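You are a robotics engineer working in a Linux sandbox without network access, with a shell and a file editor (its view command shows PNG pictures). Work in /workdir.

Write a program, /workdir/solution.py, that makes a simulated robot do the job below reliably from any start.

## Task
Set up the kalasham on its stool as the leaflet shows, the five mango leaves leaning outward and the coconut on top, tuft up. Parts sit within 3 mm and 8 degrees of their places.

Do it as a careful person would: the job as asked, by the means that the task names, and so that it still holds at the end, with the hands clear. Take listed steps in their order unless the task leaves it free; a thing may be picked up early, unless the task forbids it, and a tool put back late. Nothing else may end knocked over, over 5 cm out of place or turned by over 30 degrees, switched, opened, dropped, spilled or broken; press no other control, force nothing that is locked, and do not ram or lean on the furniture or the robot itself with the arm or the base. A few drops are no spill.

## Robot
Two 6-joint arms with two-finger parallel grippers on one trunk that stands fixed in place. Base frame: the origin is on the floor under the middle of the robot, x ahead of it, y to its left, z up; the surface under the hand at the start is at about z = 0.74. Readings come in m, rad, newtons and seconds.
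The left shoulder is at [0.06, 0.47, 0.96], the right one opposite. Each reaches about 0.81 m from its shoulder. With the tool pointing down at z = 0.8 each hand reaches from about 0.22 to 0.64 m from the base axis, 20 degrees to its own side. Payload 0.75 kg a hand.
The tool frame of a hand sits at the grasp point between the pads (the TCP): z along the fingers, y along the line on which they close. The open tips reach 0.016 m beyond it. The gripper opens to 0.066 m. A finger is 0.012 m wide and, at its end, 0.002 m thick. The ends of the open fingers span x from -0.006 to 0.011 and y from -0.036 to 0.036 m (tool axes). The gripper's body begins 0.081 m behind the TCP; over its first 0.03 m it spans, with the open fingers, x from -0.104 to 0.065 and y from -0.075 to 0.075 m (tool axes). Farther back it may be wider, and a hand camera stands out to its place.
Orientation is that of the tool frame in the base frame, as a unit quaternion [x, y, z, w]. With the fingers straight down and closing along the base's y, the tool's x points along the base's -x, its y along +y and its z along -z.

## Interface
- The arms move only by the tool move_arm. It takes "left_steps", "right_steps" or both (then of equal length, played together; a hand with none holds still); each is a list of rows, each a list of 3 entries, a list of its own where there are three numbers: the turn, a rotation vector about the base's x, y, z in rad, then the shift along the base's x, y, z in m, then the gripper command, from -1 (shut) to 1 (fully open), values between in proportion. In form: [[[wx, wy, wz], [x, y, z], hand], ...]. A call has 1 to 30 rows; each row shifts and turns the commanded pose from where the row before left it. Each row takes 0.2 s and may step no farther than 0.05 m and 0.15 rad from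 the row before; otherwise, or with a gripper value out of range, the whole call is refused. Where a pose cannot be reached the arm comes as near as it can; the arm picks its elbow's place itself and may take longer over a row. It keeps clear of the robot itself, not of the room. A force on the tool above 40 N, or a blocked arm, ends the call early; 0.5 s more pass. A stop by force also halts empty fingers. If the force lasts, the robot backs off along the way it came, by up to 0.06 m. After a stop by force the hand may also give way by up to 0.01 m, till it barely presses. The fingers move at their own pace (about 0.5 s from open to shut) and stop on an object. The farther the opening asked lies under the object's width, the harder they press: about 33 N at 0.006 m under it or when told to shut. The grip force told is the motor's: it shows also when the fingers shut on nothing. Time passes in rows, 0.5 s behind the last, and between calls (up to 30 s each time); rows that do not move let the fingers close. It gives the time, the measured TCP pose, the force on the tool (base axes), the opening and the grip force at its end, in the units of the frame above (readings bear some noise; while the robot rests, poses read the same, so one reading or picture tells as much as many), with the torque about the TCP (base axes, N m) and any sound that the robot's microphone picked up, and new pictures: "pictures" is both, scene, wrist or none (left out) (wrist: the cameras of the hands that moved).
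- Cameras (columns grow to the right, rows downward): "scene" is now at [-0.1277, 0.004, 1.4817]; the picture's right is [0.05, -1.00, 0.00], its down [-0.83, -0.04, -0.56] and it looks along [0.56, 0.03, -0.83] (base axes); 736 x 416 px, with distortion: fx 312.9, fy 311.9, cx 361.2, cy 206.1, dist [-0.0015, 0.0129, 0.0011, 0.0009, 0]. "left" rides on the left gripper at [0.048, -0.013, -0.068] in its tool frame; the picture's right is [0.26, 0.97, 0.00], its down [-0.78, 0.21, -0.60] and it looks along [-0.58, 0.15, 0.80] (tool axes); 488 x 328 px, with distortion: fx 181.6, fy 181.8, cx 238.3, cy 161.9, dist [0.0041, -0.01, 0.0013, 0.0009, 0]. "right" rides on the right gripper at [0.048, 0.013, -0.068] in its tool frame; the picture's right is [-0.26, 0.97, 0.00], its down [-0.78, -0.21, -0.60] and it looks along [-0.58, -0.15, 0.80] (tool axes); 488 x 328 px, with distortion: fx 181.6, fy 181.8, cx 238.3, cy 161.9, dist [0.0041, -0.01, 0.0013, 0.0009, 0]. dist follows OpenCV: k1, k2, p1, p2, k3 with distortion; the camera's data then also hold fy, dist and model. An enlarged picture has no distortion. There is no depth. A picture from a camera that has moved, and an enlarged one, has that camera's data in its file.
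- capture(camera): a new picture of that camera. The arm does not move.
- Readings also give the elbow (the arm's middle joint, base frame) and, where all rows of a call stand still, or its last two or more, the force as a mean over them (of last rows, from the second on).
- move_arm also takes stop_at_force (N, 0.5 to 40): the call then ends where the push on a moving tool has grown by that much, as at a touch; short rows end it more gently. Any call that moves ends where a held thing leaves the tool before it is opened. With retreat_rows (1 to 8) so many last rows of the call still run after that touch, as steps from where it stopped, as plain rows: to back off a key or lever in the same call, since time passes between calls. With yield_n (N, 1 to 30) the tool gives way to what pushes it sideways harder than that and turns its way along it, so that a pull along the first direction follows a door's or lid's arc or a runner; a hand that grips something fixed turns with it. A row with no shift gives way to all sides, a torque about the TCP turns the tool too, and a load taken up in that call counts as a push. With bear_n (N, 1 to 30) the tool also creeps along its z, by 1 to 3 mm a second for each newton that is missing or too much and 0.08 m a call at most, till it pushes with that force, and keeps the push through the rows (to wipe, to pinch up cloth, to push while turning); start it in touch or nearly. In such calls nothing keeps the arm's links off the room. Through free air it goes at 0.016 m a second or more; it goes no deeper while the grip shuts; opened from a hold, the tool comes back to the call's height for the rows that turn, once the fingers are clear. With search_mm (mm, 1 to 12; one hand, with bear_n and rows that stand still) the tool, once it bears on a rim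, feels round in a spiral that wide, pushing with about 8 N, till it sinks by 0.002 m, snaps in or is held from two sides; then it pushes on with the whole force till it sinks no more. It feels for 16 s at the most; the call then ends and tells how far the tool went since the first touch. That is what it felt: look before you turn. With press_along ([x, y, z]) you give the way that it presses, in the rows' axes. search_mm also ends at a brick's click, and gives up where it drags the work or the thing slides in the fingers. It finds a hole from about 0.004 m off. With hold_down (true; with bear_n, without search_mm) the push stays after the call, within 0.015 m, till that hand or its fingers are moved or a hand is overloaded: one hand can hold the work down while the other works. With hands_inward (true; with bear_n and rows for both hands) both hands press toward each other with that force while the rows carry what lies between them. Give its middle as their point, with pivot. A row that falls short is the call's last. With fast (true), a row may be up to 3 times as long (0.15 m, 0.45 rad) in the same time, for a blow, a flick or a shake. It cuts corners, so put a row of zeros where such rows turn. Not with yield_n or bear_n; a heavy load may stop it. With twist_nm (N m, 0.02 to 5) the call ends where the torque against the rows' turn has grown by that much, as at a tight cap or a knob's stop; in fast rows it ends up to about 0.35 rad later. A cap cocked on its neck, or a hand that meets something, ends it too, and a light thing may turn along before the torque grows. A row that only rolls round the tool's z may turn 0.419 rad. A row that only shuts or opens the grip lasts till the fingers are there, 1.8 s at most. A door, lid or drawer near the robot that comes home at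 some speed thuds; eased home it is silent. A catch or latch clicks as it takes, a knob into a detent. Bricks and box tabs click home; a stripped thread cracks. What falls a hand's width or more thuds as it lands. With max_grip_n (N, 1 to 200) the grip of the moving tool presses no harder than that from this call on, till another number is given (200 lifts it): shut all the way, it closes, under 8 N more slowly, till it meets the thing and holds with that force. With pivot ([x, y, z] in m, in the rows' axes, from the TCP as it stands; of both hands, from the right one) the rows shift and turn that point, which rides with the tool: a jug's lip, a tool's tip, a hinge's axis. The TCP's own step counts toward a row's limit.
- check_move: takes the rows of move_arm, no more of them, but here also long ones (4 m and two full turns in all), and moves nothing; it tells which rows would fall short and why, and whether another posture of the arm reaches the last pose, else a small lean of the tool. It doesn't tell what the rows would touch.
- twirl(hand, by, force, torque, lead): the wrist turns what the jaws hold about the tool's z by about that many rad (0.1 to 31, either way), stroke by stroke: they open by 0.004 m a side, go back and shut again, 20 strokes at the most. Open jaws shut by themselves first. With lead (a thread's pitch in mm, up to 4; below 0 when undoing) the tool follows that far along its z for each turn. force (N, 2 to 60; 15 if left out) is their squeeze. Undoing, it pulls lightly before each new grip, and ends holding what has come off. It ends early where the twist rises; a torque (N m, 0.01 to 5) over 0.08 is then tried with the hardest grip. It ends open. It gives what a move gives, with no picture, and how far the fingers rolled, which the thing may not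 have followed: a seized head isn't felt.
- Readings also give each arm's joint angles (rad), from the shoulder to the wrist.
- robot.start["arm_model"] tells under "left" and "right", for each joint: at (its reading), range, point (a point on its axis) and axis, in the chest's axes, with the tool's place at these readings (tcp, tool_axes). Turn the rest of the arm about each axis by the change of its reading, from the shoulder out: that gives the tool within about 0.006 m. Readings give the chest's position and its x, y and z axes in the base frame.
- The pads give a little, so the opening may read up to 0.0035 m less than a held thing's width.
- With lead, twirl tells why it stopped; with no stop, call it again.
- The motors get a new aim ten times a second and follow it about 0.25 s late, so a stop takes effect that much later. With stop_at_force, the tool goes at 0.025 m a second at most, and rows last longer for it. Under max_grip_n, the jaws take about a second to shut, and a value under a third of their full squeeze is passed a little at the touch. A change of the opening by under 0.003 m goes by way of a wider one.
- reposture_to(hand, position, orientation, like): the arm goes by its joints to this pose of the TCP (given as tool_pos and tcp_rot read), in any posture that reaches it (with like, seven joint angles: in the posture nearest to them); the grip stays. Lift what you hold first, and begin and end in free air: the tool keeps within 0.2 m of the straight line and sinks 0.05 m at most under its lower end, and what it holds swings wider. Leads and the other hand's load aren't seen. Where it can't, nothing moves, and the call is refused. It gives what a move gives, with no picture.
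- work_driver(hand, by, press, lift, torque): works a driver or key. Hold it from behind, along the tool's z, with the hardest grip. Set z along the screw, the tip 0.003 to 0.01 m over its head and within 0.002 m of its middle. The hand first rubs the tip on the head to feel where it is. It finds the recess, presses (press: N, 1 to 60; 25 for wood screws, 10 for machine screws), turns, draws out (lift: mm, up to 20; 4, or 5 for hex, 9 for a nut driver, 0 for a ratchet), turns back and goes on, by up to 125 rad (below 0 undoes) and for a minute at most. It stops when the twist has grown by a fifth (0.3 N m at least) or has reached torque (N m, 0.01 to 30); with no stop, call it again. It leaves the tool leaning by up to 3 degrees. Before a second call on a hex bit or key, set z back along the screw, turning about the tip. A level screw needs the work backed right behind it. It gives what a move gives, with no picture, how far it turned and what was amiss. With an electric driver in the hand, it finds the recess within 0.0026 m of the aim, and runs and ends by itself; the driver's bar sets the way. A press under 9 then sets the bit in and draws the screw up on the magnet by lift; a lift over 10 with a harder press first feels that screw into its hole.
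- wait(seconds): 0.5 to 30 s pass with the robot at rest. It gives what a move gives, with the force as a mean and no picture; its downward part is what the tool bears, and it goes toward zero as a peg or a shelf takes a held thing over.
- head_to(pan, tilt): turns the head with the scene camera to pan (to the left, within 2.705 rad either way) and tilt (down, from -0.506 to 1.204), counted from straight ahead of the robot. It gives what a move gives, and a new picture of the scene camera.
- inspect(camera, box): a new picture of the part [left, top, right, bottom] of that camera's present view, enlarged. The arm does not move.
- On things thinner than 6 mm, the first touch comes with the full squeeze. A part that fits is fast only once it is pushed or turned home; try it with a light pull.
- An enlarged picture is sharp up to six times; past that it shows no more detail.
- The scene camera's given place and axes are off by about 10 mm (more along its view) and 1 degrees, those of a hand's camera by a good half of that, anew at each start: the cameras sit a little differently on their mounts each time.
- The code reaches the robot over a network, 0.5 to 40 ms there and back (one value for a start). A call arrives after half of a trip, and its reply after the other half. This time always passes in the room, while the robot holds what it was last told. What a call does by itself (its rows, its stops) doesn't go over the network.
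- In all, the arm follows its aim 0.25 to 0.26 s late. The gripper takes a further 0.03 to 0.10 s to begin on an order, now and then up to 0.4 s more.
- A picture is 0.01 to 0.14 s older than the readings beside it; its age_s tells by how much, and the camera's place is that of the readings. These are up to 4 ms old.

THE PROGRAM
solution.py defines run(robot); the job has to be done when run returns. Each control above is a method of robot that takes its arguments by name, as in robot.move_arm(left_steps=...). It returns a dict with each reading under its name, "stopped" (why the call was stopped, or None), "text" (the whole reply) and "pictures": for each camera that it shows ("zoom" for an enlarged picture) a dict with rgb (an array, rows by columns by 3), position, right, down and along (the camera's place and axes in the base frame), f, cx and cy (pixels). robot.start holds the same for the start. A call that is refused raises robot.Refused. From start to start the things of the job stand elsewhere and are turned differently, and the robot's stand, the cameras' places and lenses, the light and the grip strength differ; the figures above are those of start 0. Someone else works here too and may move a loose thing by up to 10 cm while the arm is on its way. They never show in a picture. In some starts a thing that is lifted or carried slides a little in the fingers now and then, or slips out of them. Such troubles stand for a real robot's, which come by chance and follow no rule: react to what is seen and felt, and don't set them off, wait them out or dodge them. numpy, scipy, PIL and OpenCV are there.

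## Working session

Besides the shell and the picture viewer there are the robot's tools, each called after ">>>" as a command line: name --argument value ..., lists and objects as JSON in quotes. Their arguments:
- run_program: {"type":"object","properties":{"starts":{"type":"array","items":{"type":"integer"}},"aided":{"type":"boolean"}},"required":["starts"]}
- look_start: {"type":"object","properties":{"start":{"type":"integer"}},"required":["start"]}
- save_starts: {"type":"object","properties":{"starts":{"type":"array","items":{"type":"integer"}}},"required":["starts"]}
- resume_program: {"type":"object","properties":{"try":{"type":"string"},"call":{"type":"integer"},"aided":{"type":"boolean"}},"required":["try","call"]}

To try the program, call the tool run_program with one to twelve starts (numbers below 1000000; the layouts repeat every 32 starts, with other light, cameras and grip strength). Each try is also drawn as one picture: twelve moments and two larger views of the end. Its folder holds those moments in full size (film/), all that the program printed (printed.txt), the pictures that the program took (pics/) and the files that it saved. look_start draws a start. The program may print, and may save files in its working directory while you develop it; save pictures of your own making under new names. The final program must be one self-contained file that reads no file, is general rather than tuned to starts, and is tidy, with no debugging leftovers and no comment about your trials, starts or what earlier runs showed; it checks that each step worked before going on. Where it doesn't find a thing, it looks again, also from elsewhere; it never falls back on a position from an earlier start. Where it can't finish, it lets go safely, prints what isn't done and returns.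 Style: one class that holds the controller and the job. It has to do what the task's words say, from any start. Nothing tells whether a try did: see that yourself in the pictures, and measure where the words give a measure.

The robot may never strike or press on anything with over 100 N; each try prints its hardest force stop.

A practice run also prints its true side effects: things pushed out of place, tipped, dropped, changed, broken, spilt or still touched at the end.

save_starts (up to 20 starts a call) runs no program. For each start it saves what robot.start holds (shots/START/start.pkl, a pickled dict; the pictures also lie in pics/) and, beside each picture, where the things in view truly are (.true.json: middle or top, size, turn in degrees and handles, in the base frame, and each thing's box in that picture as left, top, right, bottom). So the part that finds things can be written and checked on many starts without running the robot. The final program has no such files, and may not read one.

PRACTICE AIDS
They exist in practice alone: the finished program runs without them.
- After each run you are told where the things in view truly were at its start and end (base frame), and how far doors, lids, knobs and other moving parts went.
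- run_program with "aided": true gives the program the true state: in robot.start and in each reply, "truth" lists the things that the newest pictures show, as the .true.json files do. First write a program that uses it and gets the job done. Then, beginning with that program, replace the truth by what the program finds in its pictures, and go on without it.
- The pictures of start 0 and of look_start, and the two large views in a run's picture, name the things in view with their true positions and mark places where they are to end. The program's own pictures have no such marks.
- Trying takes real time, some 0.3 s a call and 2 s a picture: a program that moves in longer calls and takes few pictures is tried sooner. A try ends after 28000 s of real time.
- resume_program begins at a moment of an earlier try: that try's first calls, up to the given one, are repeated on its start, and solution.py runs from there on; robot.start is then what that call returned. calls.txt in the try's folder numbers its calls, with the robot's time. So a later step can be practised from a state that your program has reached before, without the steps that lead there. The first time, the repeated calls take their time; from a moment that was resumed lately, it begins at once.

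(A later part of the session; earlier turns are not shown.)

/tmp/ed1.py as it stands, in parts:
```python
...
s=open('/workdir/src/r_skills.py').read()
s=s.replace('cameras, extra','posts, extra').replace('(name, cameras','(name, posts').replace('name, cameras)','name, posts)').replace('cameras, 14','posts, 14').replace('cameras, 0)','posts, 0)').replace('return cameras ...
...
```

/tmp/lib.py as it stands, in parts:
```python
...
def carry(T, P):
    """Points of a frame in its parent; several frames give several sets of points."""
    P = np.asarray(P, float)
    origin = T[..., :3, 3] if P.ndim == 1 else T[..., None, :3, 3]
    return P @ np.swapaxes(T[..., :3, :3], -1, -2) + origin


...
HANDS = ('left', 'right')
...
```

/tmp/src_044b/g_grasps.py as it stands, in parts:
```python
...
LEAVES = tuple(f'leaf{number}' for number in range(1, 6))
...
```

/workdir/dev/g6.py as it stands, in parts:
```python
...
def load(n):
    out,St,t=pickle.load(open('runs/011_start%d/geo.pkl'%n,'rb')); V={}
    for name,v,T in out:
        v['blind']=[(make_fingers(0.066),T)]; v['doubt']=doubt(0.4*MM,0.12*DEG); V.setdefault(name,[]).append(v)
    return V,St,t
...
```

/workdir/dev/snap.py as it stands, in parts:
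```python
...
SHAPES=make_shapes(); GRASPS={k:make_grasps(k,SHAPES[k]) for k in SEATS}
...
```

>>> run_program --starts '[1023,1024,1025,1026,1027,1028,1029,1030,1031,1032,1033,1046]' --aided false

```text
start 1023: the program ran to its end; ended at 1247 s after 642 calls; force stops 0; side effects: none; picture: runs/045_start1023/film.png
truly, at the start (base frame, m): kalasham stool middle [0.485, -0.012, 0.764], turned 80.0 degrees; brass pot ring middle [0.334, 0.014, 0.759], turned 24.0 degrees; kalasham pot middle [0.554, 0.217, 0.798], turned -49.0 degrees; marigold ring middle [0.361, 0.279, 0.757], turned -3.0 degrees; brass leaf collar middle [0.344, -0.227, 0.765], turned -101.0 degrees; enamel mango leaf middle [0.612, -0.299, 0.747], turned -152.0 degrees; enamel mango leaf middle [0.637, -0.078, 0.747], turned -179.0 degrees; enamel mango leaf middle [0.506, -0.507, 0.741], turned 175.0 degrees; enamel mango leaf middle [0.431, -0.376, 0.747], turned 121.0 degrees; enamel mango leaf middle [0.487, -0.348, 0.751], turned -45.0 degrees; turmeric coconut middle [0.602, 0.36, 0.817], turned -159.0 degrees; red felt board middle [0.499, -0.027, 0.753], turned -91.0 degrees
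truly, at the end (base frame, m): kalasham stool middle [0.484, -0.013, 0.764], turned 80.0 degrees; brass pot ring middle [0.484, -0.013, 0.783], turned -72.0 degrees; kalasham pot middle [0.484, -0.014, 0.835], turned -52.0 degrees; marigold ring middle [0.483, -0.013, 0.859], turned 5.0 degrees; brass leaf collar middle [0.483, -0.014, 0.885], turned 169.0 degrees; enamel mango leaf middle [0.405, -0.025, 0.932], turned -173.0 degrees; enamel mango leaf middle [0.553, -0.053, 0.932], turned -29.0 degrees; enamel mango leaf middle [0.539, 0.042, 0.932], turned 43.0 degrees; enamel mango leaf middle [0.449, 0.057, 0.932], turned 115.0 degrees; enamel mango leaf middle [0.466, -0.092, 0.932], turned -101.0 degrees; turmeric coconut middle [0.482, -0.015, 0.95], turned 119.0 degrees
Setback: the leaf does not sit well.
The kalasham is set up.

start 1024: the program ran to its end; ended at 1237 s after 671 calls; force stops 1, the hardest at 40 N; side effects: none; picture: runs/045_start1024/film.png
truly, at the start (base frame, m): kalasham stool middle [0.497, -0.019, 0.764], turned -34.0 degrees; brass pot ring middle [0.333, 0.012, 0.759], turned 84.0 degrees; kalasham pot middle [0.525, 0.152, 0.798], turned 9.0 degrees; marigold ring middle [0.447, 0.361, 0.757], turned 4.0 degrees; brass leaf collar middle [0.376, -0.211, 0.765], turned -7.0 degrees; enamel mango leaf middle [0.553, -0.17, 0.797], turned 0.0 degrees; enamel mango leaf middle [0.428, -0.329, 0.751], turned 30.0 degrees; enamel mango leaf middle [0.583, -0.234, 0.751], turned -39.0 degrees; enamel mango leaf middle [0.61, -0.469, 0.741], turned -56.0 degrees; enamel mango leaf middle [0.577, -0.376, 0.746], turned -20.0 degrees; turmeric coconut middle [0.688, 0.288, 0.808], turned -59.0 degrees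; red felt board middle [0.5, -0.01, 0.753], turned -90.0 degrees
truly, at the end (base frame, m): kalasham stool middle [0.497, -0.019, 0.764], turned -34.0 degrees; brass pot ring middle [0.497, -0.02, 0.783], turned -35.0 degrees; kalasham pot middle [0.496, -0.02, 0.835], turned -3.0 degrees; marigold ring middle [0.498, -0.02, 0.859], turned 97.0 degrees; brass leaf collar middle [0.496, -0.021, 0.885], turned -54.0 degrees; enamel mango leaf middle [0.56, -0.067, 0.932], turned -36.0 degrees; enamel mango leaf middle [0.416, -0.021, 0.932], turned -180.0 degrees; enamel mango leaf middle [0.472, 0.055, 0.932], turned 108.0 degrees; enamel mango leaf middle [0.559, 0.026, 0.932], turned 36.0 degrees; enamel mango leaf middle [0.471, -0.096, 0.932], turned -108.0 degrees; turmeric coconut middle [0.495, -0.02, 0.95], turned -88.0 degrees
Setback: the right arm stopped: stopped in row 1 (right hand): the force on the tool passed its limit at 40 N (the readings are from after the stop); the commanded pose is now the measured one.
The kalasham is set up.

start 1025: the program ran to its end; ended at 1421 s after 754 calls; force stops 0; side effects: none; picture: runs/045_start1025/film.png
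truly, at the start (base frame, m): kalasham stool middle [0.537, -0.031, 0.764], turned 76.0 degrees; brass pot ring middle [0.421, 0.168, 0.76], turned -80.0 degrees; kalasham pot middle [0.595, 0.169, 0.798], turned 38.0 degrees; marigold ring middle [0.387, 0.363, 0.757], turned 117.0 degrees; brass leaf collar middle [0.35, -0.231, 0.765], turned 27.0 degrees; enamel mango leaf middle [0.367, -0.018, 0.747], turned 102.0 degrees; enamel mango leaf middle [0.569, -0.198, 0.751], turned -34.0 degrees; enamel mango leaf middle [0.425, -0.328, 0.751], turned -116.0 degrees; enamel mango leaf middle [0.574, -0.361, 0.748], turned -108.0 degrees; enamel mango leaf middle [0.627, -0.358, 0.746], turned -31.0 degrees; turmeric coconut middle [0.57, 0.509, 0.774], turned 8.0 degrees; red felt board middle [0.5, -0.01, 0.753], turned -90.0 degrees
truly, at the end (base frame, m): kalasham stool middle [0.537, -0.031, 0.764], turned 76.0 degrees; brass pot ring middle [0.536, -0.031, 0.783], turned -16.0 degrees; kalasham pot middle [0.535, -0.031, 0.835], turned -2.0 degrees; marigold ring middle [0.536, -0.031, 0.859], turned 163.0 degrees; brass leaf collar middle [0.535, -0.033, 0.885], turned -50.0 degrees; enamel mango leaf middle [0.516, -0.109, 0.932], turned -104.0 degrees; enamel mango leaf middle [0.456, -0.038, 0.932], turned -176.0 degrees; enamel mango leaf middle [0.602, -0.075, 0.932], turned -32.0 degrees; enamel mango leaf middle [0.507, 0.042, 0.932], turned 112.0 degrees; enamel mango leaf middle [0.596, 0.019, 0.932], turned 40.0 degrees; turmeric coconut middle [0.534, -0.032, 0.95], turned -129.0 degrees
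Setback: the fingers shut to 4 mm instead of 34.
Setback: the left arm stopped: stopped in row 10 (right hand): the held thing left the tool; the commanded pose is now the measured one.
Setback: the leaf is not where it was.
Setback: the right hand cannot reach there.
The kalasham is set up.

start 1026: the program ran to its end; ended at 1420 s after 725 calls; force stops 4, the hardest at 40 N; side effects: none; picture: runs/045_start1026/film.png
truly, at the start (base frame, m): kalasham stool middle [0.552, -0.035, 0.764], turned 117.0 degrees; brass pot ring middle [0.449, 0.162, 0.76], turned -173.0 degrees; kalasham pot middle [0.368, 0.051, 0.798], turned -86.0 degrees; marigold ring middle [0.409, 0.324, 0.757], turned -31.0 degrees; brass leaf collar middle [0.429, -0.227, 0.765], turned 94.0 degrees; enamel mango leaf middle [0.328, -0.093, 0.741], turned -90.0 degrees; enamel mango leaf middle [0.612, -0.291, 0.751], turned 155.0 degrees; enamel mango leaf middle [0.6, -0.459, 0.741], turned -60.0 degrees; enamel mango leaf middle [0.583, -0.25, 0.751], turned -40.0 degrees; enamel mango leaf middle [0.507, -0.371, 0.747], turned 60.0 degrees; turmeric coconut middle [0.6, 0.153, 0.817], turned -49.0 degrees; red felt board middle [0.499, -0.003, 0.753], turned -89.0 degrees
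truly, at the end (base frame, m): kalasham stool middle [0.551, -0.036, 0.764], turned 117.0 degrees; brass pot ring middle [0.551, -0.036, 0.783], turned 164.0 degrees; kalasham pot middle [0.551, -0.037, 0.835], turned -98.0 degrees; marigold ring middle [0.551, -0.036, 0.859], turned 61.0 degrees; brass leaf collar middle [0.551, -0.038, 0.885], turned 28.0 degrees; enamel mango leaf middle [0.622, -0.073, 0.932], turned -26.0 degrees; enamel mango leaf middle [0.514, 0.032, 0.932], turned 118.0 degrees; enamel mango leaf middle [0.606, 0.019, 0.932], turned 46.0 degrees; enamel mango leaf middle [0.473, -0.051, 0.932], turned -170.0 degrees; enamel mango leaf middle [0.539, -0.116, 0.932], turned -98.0 degrees; turmeric coconut middle [0.551, -0.038, 0.95], turned -56.0 degrees
Setback: the left arm stopped: stopped in row 7 (left hand): the force on the tool passed its limit at 40 N (the readings are from after the stop); the commanded pose is now the measured one.
Setback: the left arm stopped: stopped in row 7 (left hand): the force on the tool passed its limit at 40 N (the readings are from after the stop); the commanded pose is now the measured one.
Setback: the left arm stopped: stopped in row 7 (left hand): the force on the tool passed its limit at 40 N (the readings are from after the stop); the commanded pose is now the measured one.
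Setback: the left arm stopped: stopped in row 8 (left hand): the force on the tool passed its limit at 40 N (the readings are from after the stop); the commanded pose is now the measured one.
Setback: the marigold does not sit well.
The kalasham is set up.

start 1027: the program ran to its end; ended at 1130 s after 619 calls; force stops 0; side effects: none; picture: runs/045_start1027/film.png
truly, at the start (base frame, m): kalasham stool middle [0.384, -0.091, 0.764], turned -12.0 degrees; brass pot ring middle [0.441, 0.104, 0.76], turned -50.0 degrees; kalasham pot middle [0.579, -0.094, 0.798], turned 23.0 degrees; marigold ring middle [0.417, 0.245, 0.757], turned -102.0 degrees; brass leaf collar middle [0.437, -0.274, 0.765], turned 98.0 degrees; enamel mango leaf middle [0.582, -0.518, 0.741], turned -5.0 degrees; enamel mango leaf middle [0.356, -0.242, 0.746], turned -125.0 degrees; enamel mango leaf middle [0.631, -0.332, 0.746], turned -73.0 degrees; enamel mango leaf middle [0.473, -0.523, 0.741], turned -126.0 degrees; enamel mango leaf middle [0.441, -0.437, 0.746], turned -40.0 degrees; turmeric coconut middle [0.741, 0.202, 0.773], turned 74.0 degrees; red felt board middle [0.487, -0.067, 0.753], turned -88.0 degrees
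truly, at the end (base frame, m): kalasham stool middle [0.384, -0.091, 0.764], turned -12.0 degrees; brass pot ring middle [0.384, -0.091, 0.783], turned 0.0 degrees; kalasham pot middle [0.385, -0.092, 0.835], turned 16.0 degrees; marigold ring middle [0.385, -0.091, 0.859], turned -37.0 degrees; brass leaf collar middle [0.384, -0.093, 0.885], turned 168.0 degrees; enamel mango leaf middle [0.352, -0.02, 0.932], turned 114.0 degrees; enamel mango leaf middle [0.306, -0.101, 0.932], turned -174.0 degrees; enamel mango leaf middle [0.368, -0.17, 0.932], turned -102.0 degrees; enamel mango leaf middle [0.453, -0.133, 0.932], turned -30.0 degrees; enamel mango leaf middle [0.444, -0.04, 0.932], turned 42.0 degrees; turmeric coconut middle [0.385, -0.093, 0.95], turned 35.0 degrees
The kalasham is set up.

start 1028: the program ran to its end; ended at 1370 s after 713 calls; force stops 0; side effects: none; picture: runs/045_start1028/film.png
truly, at the start (base frame, m): kalasham stool middle [0.503, 0.001, 0.764], turned -173.0 degrees; brass pot ring middle [0.359, 0.061, 0.76], turned -148.0 degrees; kalasham pot middle [0.521, 0.184, 0.798], turned -96.0 degrees; marigold ring middle [0.386, 0.37, 0.757], turned -60.0 degrees; brass leaf collar middle [0.378, -0.232, 0.765], turned -125.0 degrees; enamel mango leaf middle [0.486, -0.116, 0.751], turned 25.0 degrees; enamel mango leaf middle [0.319, -0.044, 0.746], turned -132.0 degrees; enamel mango leaf middle [0.533, -0.302, 0.751], turned -97.0 degrees; enamel mango leaf middle [0.612, -0.237, 0.747], turned -3.0 degrees; enamel mango leaf middle [0.502, -0.417, 0.741], turned -14.0 degrees; turmeric coconut middle [0.548, 0.506, 0.773], turned -160.0 degrees; red felt board middle [0.45, -0.01, 0.753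], turned -90.0 degrees
truly, at the end (base frame, m): kalasham stool middle [0.502, 0.002, 0.764], turned -173.0 degrees; brass pot ring middle [0.502, 0.002, 0.783], turned -65.0 degrees; kalasham pot middle [0.503, 0.002, 0.835], turned -136.0 degrees; marigold ring middle [0.503, 0.002, 0.859], turned 67.0 degrees; brass leaf collar middle [0.502, 0.001, 0.885], turned 168.0 degrees; enamel mango leaf middle [0.486, -0.076, 0.932], turned -102.0 degrees; enamel mango leaf middle [0.424, -0.007, 0.932], turned -174.0 degrees; enamel mango leaf middle [0.571, -0.039, 0.932], turned -30.0 degrees; enamel mango leaf middle [0.47, 0.073, 0.932], turned 114.0 degrees; enamel mango leaf middle [0.561, 0.054, 0.932], turned 42.0 degrees; turmeric coconut middle [0.503, 0.002, 0.95], turned 52.0 degrees
Setback: the leaf and the collar cannot be made out together.
Setback: the right arm stopped: stopped in row 10 (right hand): the held thing left the tool; the commanded pose is now the measured one.
The kalasham is set up.

start 1029: the program ran to its end; ended at 1075 s after 591 calls; force stops 0; side effects: none; picture: runs/045_start1029/film.png
truly, at the start (base frame, m): kalasham stool middle [0.484, -0.027, 0.764], turned -91.0 degrees; brass pot ring middle [0.298, 0.051, 0.76], turned 1.0 degrees; kalasham pot middle [0.534, 0.166, 0.798], turned -75.0 degrees; marigold ring middle [0.313, 0.262, 0.757], turned -90.0 degrees; brass leaf collar middle [0.349, -0.222, 0.765], turned -5.0 degrees; enamel mango leaf middle [0.503, -0.179, 0.767], turned 127.0 degrees; enamel mango leaf middle [0.326, -0.035, 0.747], turned -9.0 degrees; enamel mango leaf middle [0.529, -0.244, 0.751], turned -52.0 degrees; enamel mango leaf middle [0.566, -0.37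, 0.751], turned -97.0 degrees; enamel mango leaf middle [0.391, -0.335, 0.75], turned -180.0 degrees; turmeric coconut middle [0.45, 0.318, 0.817], turned -154.0 degrees; red felt board middle [0.454, -0.027, 0.753], turned -91.0 degrees
truly, at the end (base frame, m): kalasham stool middle [0.484, -0.028, 0.764], turned -91.0 degrees; brass pot ring middle [0.484, -0.028, 0.783], turned -61.0 degrees; kalasham pot middle [0.484, -0.029, 0.835], turned -92.0 degrees; marigold ring middle [0.483, -0.028, 0.859], turned 147.0 degrees; brass leaf collar middle [0.483, -0.029, 0.885], turned -128.0 degrees; enamel mango leaf middle [0.405, -0.026, 0.932], turned 178.0 degrees; enamel mango leaf middle [0.455, -0.103, 0.932], turned -110.0 degrees; enamel mango leaf middle [0.462, 0.047, 0.932], turned 106.0 degrees; enamel mango leaf middle [0.546, -0.078, 0.932], turned -38.0 degrees; enamel mango leaf middle [0.548, 0.017, 0.932], turned 34.0 degrees; turmeric coconut middle [0.483, -0.029, 0.95], turned 130.0 degrees
The kalasham is set up.

start 1030: the program ran to its end; ended at 1303 s after 699 calls; force stops 0; side effects: none; picture: runs/045_start1030/film.png
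truly, at the start (base frame, m): kalasham stool middle [0.389, -0.063, 0.764], turned -145.0 degrees; brass pot ring middle [0.31, 0.108, 0.76], turned 71.0 degrees; kalasham pot middle [0.466, 0.117, 0.798], turned 89.0 degrees; marigold ring middle [0.437, 0.297, 0.757], turned -169.0 degrees; brass leaf collar middle [0.318, -0.265, 0.765], turned -88.0 degrees; enamel mango leaf middle [0.53, -0.251, 0.751], turned -64.0 degrees; enamel mango leaf middle [0.519, -0.138, 0.751], turned 6.0 degrees; enamel mango leaf middle [0.384, -0.41, 0.751], turned 101.0 degrees; enamel mango leaf middle [0.518, -0.415, 0.746], turned -86.0 degrees; enamel mango leaf middle [0.608, -0.336, 0.747], turned 179.0 degrees; turmeric coconut middle [0.608, 0.253, 0.817], turned 73.0 degrees; red felt board middle [0.45, -0.06, 0.753], turned -90.0 degrees; kalasham leaflet middle [0.743, -0.047, 0.873], turned -91.0 degrees
truly, at the end (base frame, m): kalasham stool middle [0.389, -0.062, 0.764], turned -145.0 degrees; brass pot ring middle [0.388, -0.063, 0.783], turned 176.0 degrees; kalasham pot middle [0.388, -0.064, 0.835], turned 74.0 degrees; marigold ring middle [0.388, -0.064, 0.859], turned -127.0 degrees; brass leaf collar middle [0.387, -0.066, 0.885], turned -129.0 degrees; enamel mango leaf middle [0.368, 0.011, 0.932], turned 105.0 degrees; enamel mango leaf middle [0.309, -0.06, 0.932], turned 177.0 degrees; enamel mango leaf middle [0.45, -0.114, 0.932], turned -39.0 degrees; enamel mango leaf middle [0.455, -0.024, 0.932], turned 33.0 degrees; enamel mango leaf middle [0.359, -0.139, 0.932], turned -111.0 degrees; turmeric coconut middle [0.388, -0.065, 0.95], turned 26.0 degrees
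Setback: the marigold does not sit well.
Setback: the right arm stopped: stopped in row 10 (right hand): the held thing left the tool; the commanded pose is now the measured one.
Setback: the collar does not sit well.
Setback: no grasp of the leaf stays possible.
Setback: no grasp of the leaf stays possible.
The kalasham is set up.

start 1031: the program ran to its end; ended at 1170 s after 666 calls; force stops 0; side effects: none; picture: runs/045_start1031/film.png
truly, at the start (base frame, m): kalasham stool middle [0.471, 0.012, 0.764], turned 88.0 degrees; brass pot ring middle [0.389, 0.204, 0.76], turned -50.0 degrees; kalasham pot middle [0.522, 0.176, 0.798], turned -90.0 degrees; marigold ring middle [0.371, 0.363, 0.757], turned 142.0 degrees; brass leaf collar middle [0.369, -0.175, 0.765], turned -90.0 degrees; enamel mango leaf middle [0.41, -0.286, 0.751], turned -72.0 degrees; enamel mango leaf middle [0.335, -0.048, 0.751], turned -80.0 degrees; enamel mango leaf middle [0.453, -0.411, 0.754], turned 70.0 degrees; enamel mango leaf middle [0.541, -0.445, 0.742], turned -28.0 degrees; enamel mango leaf middle [0.548, -0.115, 0.751], turned 168.0 degrees; turmeric coconut middle [0.592, 0.385, 0.817], turned -22.0 degrees; red felt board middle [0.453, 0.001, 0.753], turned -90.0 degrees
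truly, at the end (base frame, m): kalasham stool middle [0.471, 0.012, 0.764], turned 88.0 degrees; brass pot ring middle [0.47, 0.011, 0.783], turned 53.0 degrees; kalasham pot middle [0.471, 0.011, 0.835], turned -91.0 degrees; marigold ring middle [0.471, 0.01, 0.859], turned -133.0 degrees; brass leaf collar middle [0.47, 0.01, 0.885], turned 157.0 degrees; enamel mango leaf middle [0.392, 0.016, 0.932], turned 175.0 degrees; enamel mango leaf middle [0.44, -0.063, 0.932], turned -113.0 degrees; enamel mango leaf middle [0.539, 0.05, 0.932], turned 31.0 degrees; enamel mango leaf middle [0.451, 0.087, 0.932], turned 103.0 degrees; enamel mango leaf middle [0.531, -0.041, 0.932], turned -41.0 degrees; turmeric coconut middle [0.47, 0.009, 0.95], turned -100.0 degrees
Setback: the marigold does not sit well.
The kalasham is set up.

start 1032: the program ran to its end; ended at 1062 s after 612 calls; force stops 0; side effects: none; picture: runs/045_start1032/film.png
truly, at the start (base frame, m): kalasham stool middle [0.51, -0.078, 0.764], turned -93.0 degrees; brass pot ring middle [0.432, 0.077, 0.76], turned -157.0 degrees; kalasham pot middle [0.553, 0.077, 0.798], turned 88.0 degrees; marigold ring middle [0.395, 0.247, 0.757], turned -4.0 degrees; brass leaf collar middle [0.332, -0.173, 0.763], turned 101.0 degrees; enamel mango leaf middle [0.426, -0.421, 0.747], turned 80.0 degrees; enamel mango leaf middle [0.631, -0.362, 0.747], turned -178.0 degrees; enamel mango leaf middle [0.474, -0.317, 0.767], turned -79.0 degrees; enamel mango leaf middle [0.63, -0.508, 0.741], turned -56.0 degrees; enamel mango leaf middle [0.426, -0.464, 0.746], turned 159.0 degrees; turmeric coconut middle [0.552, 0.431, 0.773], turned 172.0 degrees; red felt board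 middle [0.5, -0.06, 0.753], turned -90.0 degrees
truly, at the end (base frame, m): kalasham stool middle [0.51, -0.078, 0.764], turned -93.0 degrees; brass pot ring middle [0.509, -0.078, 0.783], turned 132.0 degrees; kalasham pot middle [0.51, -0.079, 0.835], turned 69.0 degrees; marigold ring middle [0.509, -0.078, 0.859], turned -116.0 degrees; brass leaf collar middle [0.51, -0.079, 0.885], turned 14.0 degrees; enamel mango leaf middle [0.57, -0.131, 0.932], turned -40.0 degrees; enamel mango leaf middle [0.48, -0.153, 0.932], turned -112.0 degrees; enamel mango leaf middle [0.431, -0.073, 0.932], turned 176.0 degrees; enamel mango leaf middle [0.491, -0.003, 0.932], turned 104.0 degrees; enamel mango leaf middle [0.577, -0.038, 0.932], turned 32.0 degrees; turmeric coconut middle [0.509, -0.08, 0.95], turned 94.0 degrees
Setback: the ring is not where it was.
Setback: the collar does not sit well.
The kalasham is set up.

start 1033: the program ran to its end; ended at 1211 s after 649 calls; force stops 0; side effects: none; picture: runs/045_start1033/film.png
truly, at the start (base frame, m): kalasham stool middle [0.53, -0.06, 0.764], turned -91.0 degrees; brass pot ring middle [0.347, -0.008, 0.76], turned 119.0 degrees; kalasham pot middle [0.544, 0.089, 0.798], turned -163.0 degrees; marigold ring middle [0.43, 0.294, 0.757], turned -111.0 degrees; brass leaf collar middle [0.341, -0.218, 0.765], turned -161.0 degrees; enamel mango leaf middle [0.545, -0.229, 0.751], turned 144.0 degrees; enamel mango leaf middle [0.546, -0.407, 0.748], turned 137.0 degrees; enamel mango leaf middle [0.535, -0.495, 0.741], turned -148.0 degrees; enamel mango leaf middle [0.44, -0.374, 0.751], turned 160.0 degrees; enamel mango leaf middle [0.624, -0.365, 0.751], turned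 -125.0 degrees; turmeric coconut middle [0.653, 0.23, 0.817], turned -12.0 degrees; red felt board middle [0.5, -0.06, 0.753], turned -91.0 degrees
truly, at the end (base frame, m): kalasham stool middle [0.53, -0.06, 0.764], turned -91.0 degrees; brass pot ring middle [0.53, -0.061, 0.783], turned 43.0 degrees; kalasham pot middle [0.529, -0.062, 0.835], turned 154.0 degrees; marigold ring middle [0.528, -0.062, 0.859], turned -24.0 degrees; brass leaf collar middle [0.529, -0.061, 0.885], turned 89.0 degrees; enamel mango leaf middle [0.508, 0.015, 0.932], turned 107.0 degrees; enamel mango leaf middle [0.45, -0.061, 0.932], turned 179.0 degrees; enamel mango leaf middle [0.594, -0.017, 0.932], turned 35.0 degrees; enamel mango leaf middle [0.592, -0.109, 0.932], turned -37.0 degrees; enamel mango leaf middle [0.503, -0.137, 0.932], turned -109.0 degrees; turmeric coconut middle [0.53, -0.062, 0.95], turned -74.0 degrees
The kalasham is set up.

start 1046: the program ran to its end; ended at 1148 s after 650 calls; force stops 0; side effects: none; picture: runs/045_start1046/film.png
truly, at the start (base frame, m): kalasham stool middle [0.38, -0.092, 0.764], turned 114.0 degrees; brass pot ring middle [0.618, -0.077, 0.76], turned 46.0 degrees; kalasham pot middle [0.605, 0.083, 0.798], turned 98.0 degrees; marigold ring middle [0.38, 0.283, 0.757], turned -113.0 degrees; brass leaf collar middle [0.389, -0.359, 0.765], turned 167.0 degrees; enamel mango leaf middle [0.545, -0.223, 0.751], turned 147.0 degrees; enamel mango leaf middle [0.588, -0.199, 0.751], turned -27.0 degrees; enamel mango leaf middle [0.575, -0.459, 0.746], turned 49.0 degrees; enamel mango leaf middle [0.436, -0.478, 0.751], turned -139.0 degrees; enamel mango leaf middle [0.545, -0.303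, 0.762], turned 166.0 degrees; turmeric coconut middle [0.579, 0.281, 0.817], turned 14.0 degrees; red felt board middle [0.496, -0.092, 0.753], turned -91.0 degrees
truly, at the end (base frame, m): kalasham stool middle [0.38, -0.092, 0.764], turned 114.0 degrees; brass pot ring middle [0.379, -0.093, 0.783], turned 146.0 degrees; kalasham pot middle [0.38, -0.094, 0.835], turned 62.0 degrees; marigold ring middle [0.38, -0.095, 0.859], turned -22.0 degrees; brass leaf collar middle [0.38, -0.094, 0.885], turned 101.0 degrees; enamel mango leaf middle [0.369, -0.173, 0.932], turned -97.0 degrees; enamel mango leaf middle [0.451, -0.129, 0.932], turned -25.0 degrees; enamel mango leaf middle [0.342, -0.025, 0.932], turned 119.0 degrees; enamel mango leaf middle [0.302, -0.109, 0.932], turned -169.0 degrees; enamel mango leaf middle [0.434, -0.037, 0.932], turned 47.0 degrees; turmeric coconut middle [0.379, -0.094, 0.95], turned -55.0 degrees
Setback: the coconut does not sit well.
The kalasham is set up.
```

```bash
cd /workdir; ls runs/045_start1030 runs/045_start1030/film; ls runs/044_start1016; cat runs/045_start1030/printed.txt | head -20; cat src/[a-z]_*.py | cmp - solution.py && echo "solution.py is the final build"; cp solution.py /tmp/solution_045.py; cp -r src /tmp/src_045; grep -h "SEATED \(ring\|pot\|marigold\|collar\|coconut\)" runs/04[34]_*/log.txt | grep -v NOT | tr -d '[]' | awk '{n[$4]++; x[$4]+=$5; y[$4]+=$6; xx[$4]+=$5*$5; yy[$4]+=$6*$6} END{for(k in n) printf "%s n=%d mean %.2f %.2f rms %.2f %.2f\n",k,n[k],x[k]/n[k],y[k]/n[k],sqrt(xx[k]/n[k]),sqrt(yy[k]/n[k])}'
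```

```text
runs/045_start1030:
calls.txt
film
film.png
pics
printed.txt
solution.py

runs/045_start1030/film:
00_0s.png
01_35s.png
02_90s.png
03_157s.png
04_221s.png
05_312s.png
06_440s.png
07_607s.png
08_797s.png
09_992s.png
10_1167s.png
11_1303s.png
calls.txt
film
film.png
fits
log.pkl
log.txt
pics
printed.txt
snap
solution.py
Setback: the marigold does not sit well.
Setback: the right arm stopped: stopped in row 10 (right hand): the held thing left the tool; the commanded pose is now the measured one.
Setback: the collar does not sit well.
Setback: no grasp of the leaf stays possible.
Setback: no grasp of the leaf stays possible.
The kalasham is set up.
solution.py is the final build
coconut n=22 mean -1.00 -1.53 rms 1.32 2.00
ring n=24 mean -0.30 -0.27 rms 0.46 0.87
pot n=24 mean -0.49 -0.14 rms 0.67 0.50
marigold n=19 mean -0.36 0.01 rms 0.86 0.75
collar n=23 mean -0.73 -0.72 rms 0.86 0.89
```

View /workdir/runs/045_start1030/film.png

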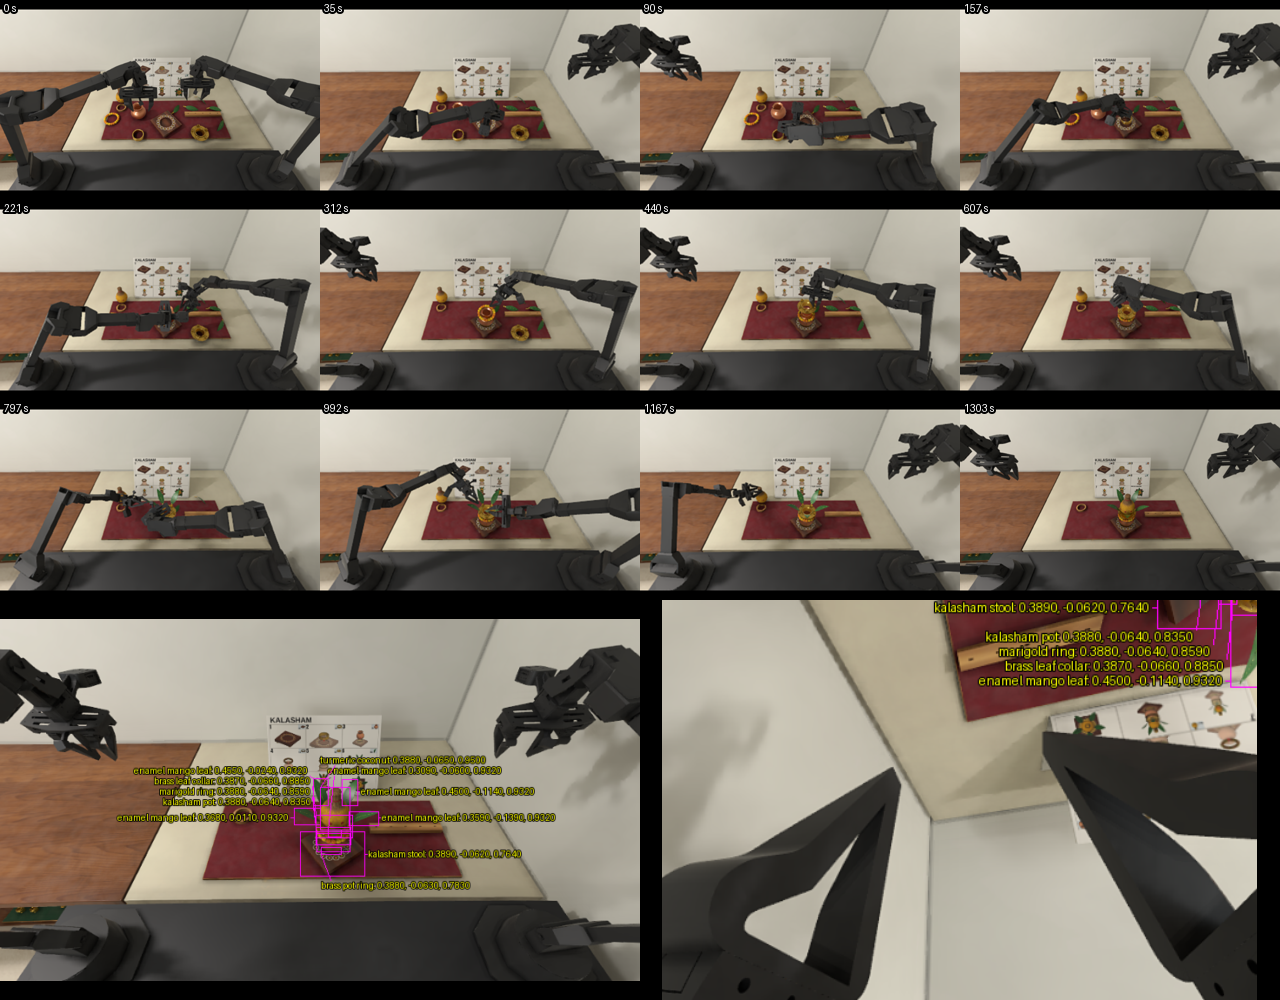

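```bash
cd /workdir; export OMP_NUM_THREADS=1 OPENBLAS_NUM_THREADS=1; cat > /tmp/w3.py <<'E'
import sys; sys.path.insert(0,'/workdir/dev')
from snap import *
rows=[]
for run in sorted(glob.glob('/workdir/runs/04[34]_*')):
    last=None; out=[]; hand='?'
    for f in sorted(glob.glob(run+'/snap/*_advance.pkl')):
        st=pickle.load(open(f,'rb'))[0]; at,done=st['at'],st['done']
        for h in HANDS:
            if st['held'][h]: hand=h[0]
        if len(done)!=last and len(done)>=2 and 'pot' in at:
            o=lambda n:(carry(at[n],SHAPES[n]['middle'])-at['stool'][:3,3])[:2]*1000
            n='collar' if 'collar' in done else 'pot'
            out.append('%s%s(%.1f,%.1f)'%(hand,done[-1][0].upper() if done[-1] not in LEAVES else '',*o(n)))
        last=len(done)
    o=lambda n:(carry(at[n],SHAPES[n]['middle'])-at['stool'][:3,3])[:2]*1000
    print(run[-4:],' '.join(out),'| end pot(%.1f,%.1f) col(%.1f,%.1f)'%(*o('pot'),*o('collar')))
E
python3 /tmp/w3.py; sed -n 1,40p src/g_grasps.py; grep -n "def paired" -A14 src/*.py
```

```text
1000 lP(-0.7,-0.2) lM(-0.6,0.1) rC(-1.2,-0.9) r(-0.9,-1.6) l(-1.9,-1.8) r(-0.5,-1.4) r(-1.5,-1.7) r(-1.4,-1.5) | end pot(-0.6,-0.3) col(-1.2,-1.5)
1001 lP(-0.3,0.1) lM(0.6,-0.4) rC(-0.1,-1.0) r(0.2,-1.5) r(0.1,-2.5) r(0.1,-2.1) r(0.9,-2.9) l(-1.2,-2.7) | end pot(0.9,-1.8) col(-1.1,-2.7)
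1002 lP(-0.1,-0.9) lM(1.4,-1.1) rC(-0.7,-1.2) r(-1.2,-1.0) r(0.4,-1.7) r(-0.2,-1.2) r(-0.0,-2.2) l(-0.0,-1.9) | end pot(0.9,-1.4) col(0.2,-2.1)
1003 rP(-0.1,-0.6) lM(1.0,-0.2) rC(-0.6,-0.4) r(-0.6,-1.1) r(0.4,-1.2) r(0.7,-0.2) l(-0.2,-1.3) l(-0.4,-0.5) | end pot(1.1,-0.8) col(-0.1,-0.7)
1004 lP(-0.9,-0.1) lM(-0.3,-0.2) rC(-0.7,-1.8) r(-1.7,-1.8) r(-0.9,-2.3) r(-1.9,-1.8) l(-1.6,-2.6) l(-1.6,-1.8) | end pot(-0.7,-1.0) col(-1.4,-1.9)
1005 rP(-0.3,-0.3) lM(0.2,-0.5) rC(-0.4,-0.9) r(-0.3,-0.8) l(-1.7,-1.4) r(0.3,0.4) l(-0.4,-0.7) l(-2.0,-0.5) | end pot(0.1,-0.3) col(-1.7,-0.5)
1006 rP(0.3,-0.6) lM(1.1,-0.1) lC(-0.8,-0.2) r(-0.9,0.6) l(-1.3,-0.2) r(-1.2,-0.0) r(-1.4,0.3) l(-1.7,0.4) | end pot(-0.9,-0.1) col(-1.5,0.4)
1007 lP(-0.3,-0.3) lM(0.2,-0.4) rC(0.2,-0.4) l(-0.9,-1.3) r(-1.5,-1.0) r(-0.0,-1.0) l(-1.1,-1.7) r(-0.9,-1.1) | end pot(-0.2,-0.6) col(-0.7,-0.9)
1008 lP(-0.2,0.6) lM(0.3,0.4) rC(-1.5,-0.4) r(-1.5,-0.4) l(-1.6,-1.0) l(-1.5,-0.8) r(-2.4,-0.6) r(-0.9,-0.8) | end pot(0.7,0.0) col(-0.7,-0.7)
1009 lP(-1.0,-0.4) lM(-0.3,-0.5) rC(-1.7,-0.2) r(-0.7,-0.3) l(-2.4,-1.1) r(-1.5,-0.8) r(-2.2,-0.8) l(-1.4,-1.3) | end pot(-1.5,-0.5) col(-1.2,-1.4)
1010 lP(-1.0,0.3) lM(-0.3,-0.0) rC(-0.3,-1.8) r(-0.1,-1.6) r(0.1,-2.7) r(0.1,-2.1) r(0.7,-2.7) l(-1.0,-2.6) | end pot(0.2,-1.8) col(-0.5,-3.0)
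1011 lP(-0.8,0.0) lM(-0.3,-0.1) rC(-1.1,-1.5) r(-0.7,-1.5) l(-1.1,-1.1) r(-1.0,-1.4) r(-1.6,-1.6) r(-1.1,-2.0) | end pot(-0.2,-0.6) col(-0.9,-2.0)
1012 lP(-0.0,0.5) lM(-0.1,0.4) rC(-0.6,-1.4) r(-0.4,-1.2) l(-1.9,-1.8) l(-1.7,-1.9) r(-0.8,-1.5) r(-0.9,-1.7) | end pot(-0.6,-0.5) col(-0.6,-1.7)
1013 lP(-0.0,-0.6) lM(0.5,-0.7) rC(-0.9,-0.6) r(-1.7,-1.6) r(-0.9,-2.1) l(-1.2,-1.4) r(-0.8,-2.5) l(-1.0,-2.4) | end pot(-0.4,-1.0) col(-0.9,-2.3)
1014 lP(-0.8,0.1) lM(-0.4,0.3) rC(-0.8,-1.1) l(-0.9,-1.4) l(0.0,-1.4) r(-0.7,-1.3) r(-1.4,-1.6) | end pot(-0.7,-0.6) col(-1.4,-1.6)
1015 lP(-1.2,-0.4) lM(-1.1,-0.5) rC(-0.9,-0.1) r(-1.4,-0.4) r(-1.7,-0.7) r(-0.8,-1.5) r(-2.2,-0.6) r(-0.9,-0.2) | end pot(-0.7,-0.1) col(-0.7,-0.2)
1016 lP(-0.6,0.0) lM(0.8,-0.3) rC(-0.3,-0.6) r(-0.1,-0.6) r(-0.6,-1.4) r(-0.4,-1.1) r(-0.3,-1.6) l(-0.9,-2.2) | end pot(-0.2,-1.2) col(-0.7,-2.2)
1017 lP(-1.2,1.1) lM(-1.0,0.8) rC(-1.2,0.3) r(-0.9,-0.4) r(-1.8,-0.7) r(-1.4,-0.4) r(-1.7,-0.8) r(-3.1,-1.7) | end pot(-1.7,-0.6) col(-1.9,-0.6)
1018 lP(0.7,-0.7) lM(2.9,-1.6) rC(-0.4,-1.4) r(-1.4,-1.9) r(-0.8,-2.6) r(-0.9,-2.0) r(-0.7,-2.6) r(-0.8,-2.5) | end pot(1.0,-2.0) col(-0.6,-2.4)
1019 lP(-0.6,-0.4) lM(0.0,0.0) rC(-0.3,-0.2) r(-0.7,-0.7) l(-1.7,-0.9) l(-1.3,-0.9) l(-1.9,-1.6) l(-1.8,-0.7) | end pot(-1.0,-0.1) col(-1.7,-0.1)
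1020 lP(-0.6,-0.0) lM(0.4,-0.2) lC(-1.2,-0.7) r(-1.8,-0.8) l(-2.6,-0.6) r(-2.3,0.2) r(-1.5,-0.2) l(-2.0,0.2) | end pot(0.7,0.1) col(-1.3,0.3)
1021 lP(-0.8,0.3) lM(-0.1,-0.1) rC(-0.1,-0.6) r(0.8,-0.6) r(-0.1,-0.7) r(1.0,-0.3) r(0.8,-1.6) l(-0.6,-0.6) | end pot(1.4,-0.2) col(-0.4,-0.7)
1022 lP(-0.7,0.1) lM(-0.5,0.2) rC(-1.1,-0.4) r(-2.0,-0.3) r(-1.1,-0.6) l(-1.6,-0.6) l(-2.2,-0.2) r(-1.7,-0.6) | end pot(-1.0,-0.1) col(-1.6,-0.7)
1042 lP(-0.5,-0.9) lM(-0.5,-0.9) rC(-1.1,-0.5) r(-1.4,-0.5) r(-0.9,-1.1) r(-1.0,-0.5) r(-1.0,-1.0) l(-0.5,-1.5) | end pot(-0.3,-2.0) col(-1.7,-2.1)
# ---------------------------------------------------------------- grasps and seats

LEAVES = tuple(f'leaf{number}' for number in range(1, 6))
PARTS = ('ring', 'pot', 'marigold', 'collar') + LEAVES + ('coconut',)
HEAVY = ('pot', 'collar', 'coconut')
# The parts that may lie on their belly, and how far over its centre the open fingertips meet it.
ROUND = dict(pot=39 * MM, coconut=25 * MM)
FURNITURE = ('table', 'board', 'wall', 'trunk')
# For each part: what it sits on and how high; the heights over its seat at which it is lined up, has to be
# centred and is let go; how far over its seat it may stick and still slide in; how far it may lean as it goes in.
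Seat = namedtuple('Seat', 'support height hover entry drop stuck lean')
SEATS = {kind: Seat(support, *np.array(sizes) * MM, lean * DEG) for kind, support, *sizes, lean in (
    ('ring', 'stool', 4.2, 11, 5, 0, 4.2, 2.0), ('pot', 'stool', 7.4, 13, 1, 0, 2.5, 1.0),
    ('marigold', 'pot', 72.8, 42, 35, 35, 0, 3.0), ('collar', 'pot', 83.4, 20, 2, 0, 2.5, 2.0),
    ('leaf', 'collar', 18.0, 20, 11, 0, 7.5, 2.5), ('coconut', 'collar', 13.0, 14, 1, 0, 2.5, 1.5))}
SOCKETS = frame(spin(2, np.arange(5) * 72 * DEG)) @ frame(p=(44.5 * MM, 0, 0))
FINGERTIP = np.array([3, 0, 16]) * MM
STANDOFF, LIFT = 60 * MM, 60 * MM
# The table's near edge in the frame of the board, and how far from it things are to be carried.
TABLE_EDGE, MARGIN = -0.225, 0.11
DETOUR, FULL_GRIP, RESERVE = 4.0, 200, 0.04


def kind_of(name):
    return name.rstrip('0123456789')


def stage(name):
    """The step of the leaflet that a part belongs to."""
    return list(SEATS).index(kind_of(name))


def back(T, distance):
    """Tool frames drawn back along their fingers."""
    return T @ frame(p=-distance * UP)


def raised(T, height):
    return shifted(T, height * UP)

src/g_grasps.py:47:def paired(name, shift, turn):
src/g_grasps.py-48-    """The doubts about a part and about what it sits on."""
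src/g_grasps.py-49-    support = SEATS[kind_of(name)].support
src/g_grasps.py-50-    return {name: doubt(shift, turn), support: doubt(1.5 * MM, 0.3 * DEG if support == 'stool' else DEG)}
src/g_grasps.py-51-
src/g_grasps.py-52-
src/g_grasps.py-53-def hanging(name, seat):
src/g_grasps.py-54-    """Frames in which a part may have caught on the rim of its seat, or rolled in it."""
src/g_grasps.py-55-    rim, *tilts = dict(ring=(35, 9), pot=(0, 16, 34), marigold=(44, 17, 28), collar=(32, 10),
src/g_grasps.py-56-                       coconut=(0, 16)).get(name, (0,))
src/g_grasps.py-57-    return [turned(seat, np.cross(UP, way) * tilt * DEG, seat[:3, 3] + rim * MM * way + BELLY * (name in ROUND))
src/g_grasps.py-58-            for tilt in tilts for way in heading(np.arange(10) * 36 * DEG)]
src/g_grasps.py-59-
src/g_grasps.py-60-
src/g_grasps.py-61-def symmetries(kind):
```

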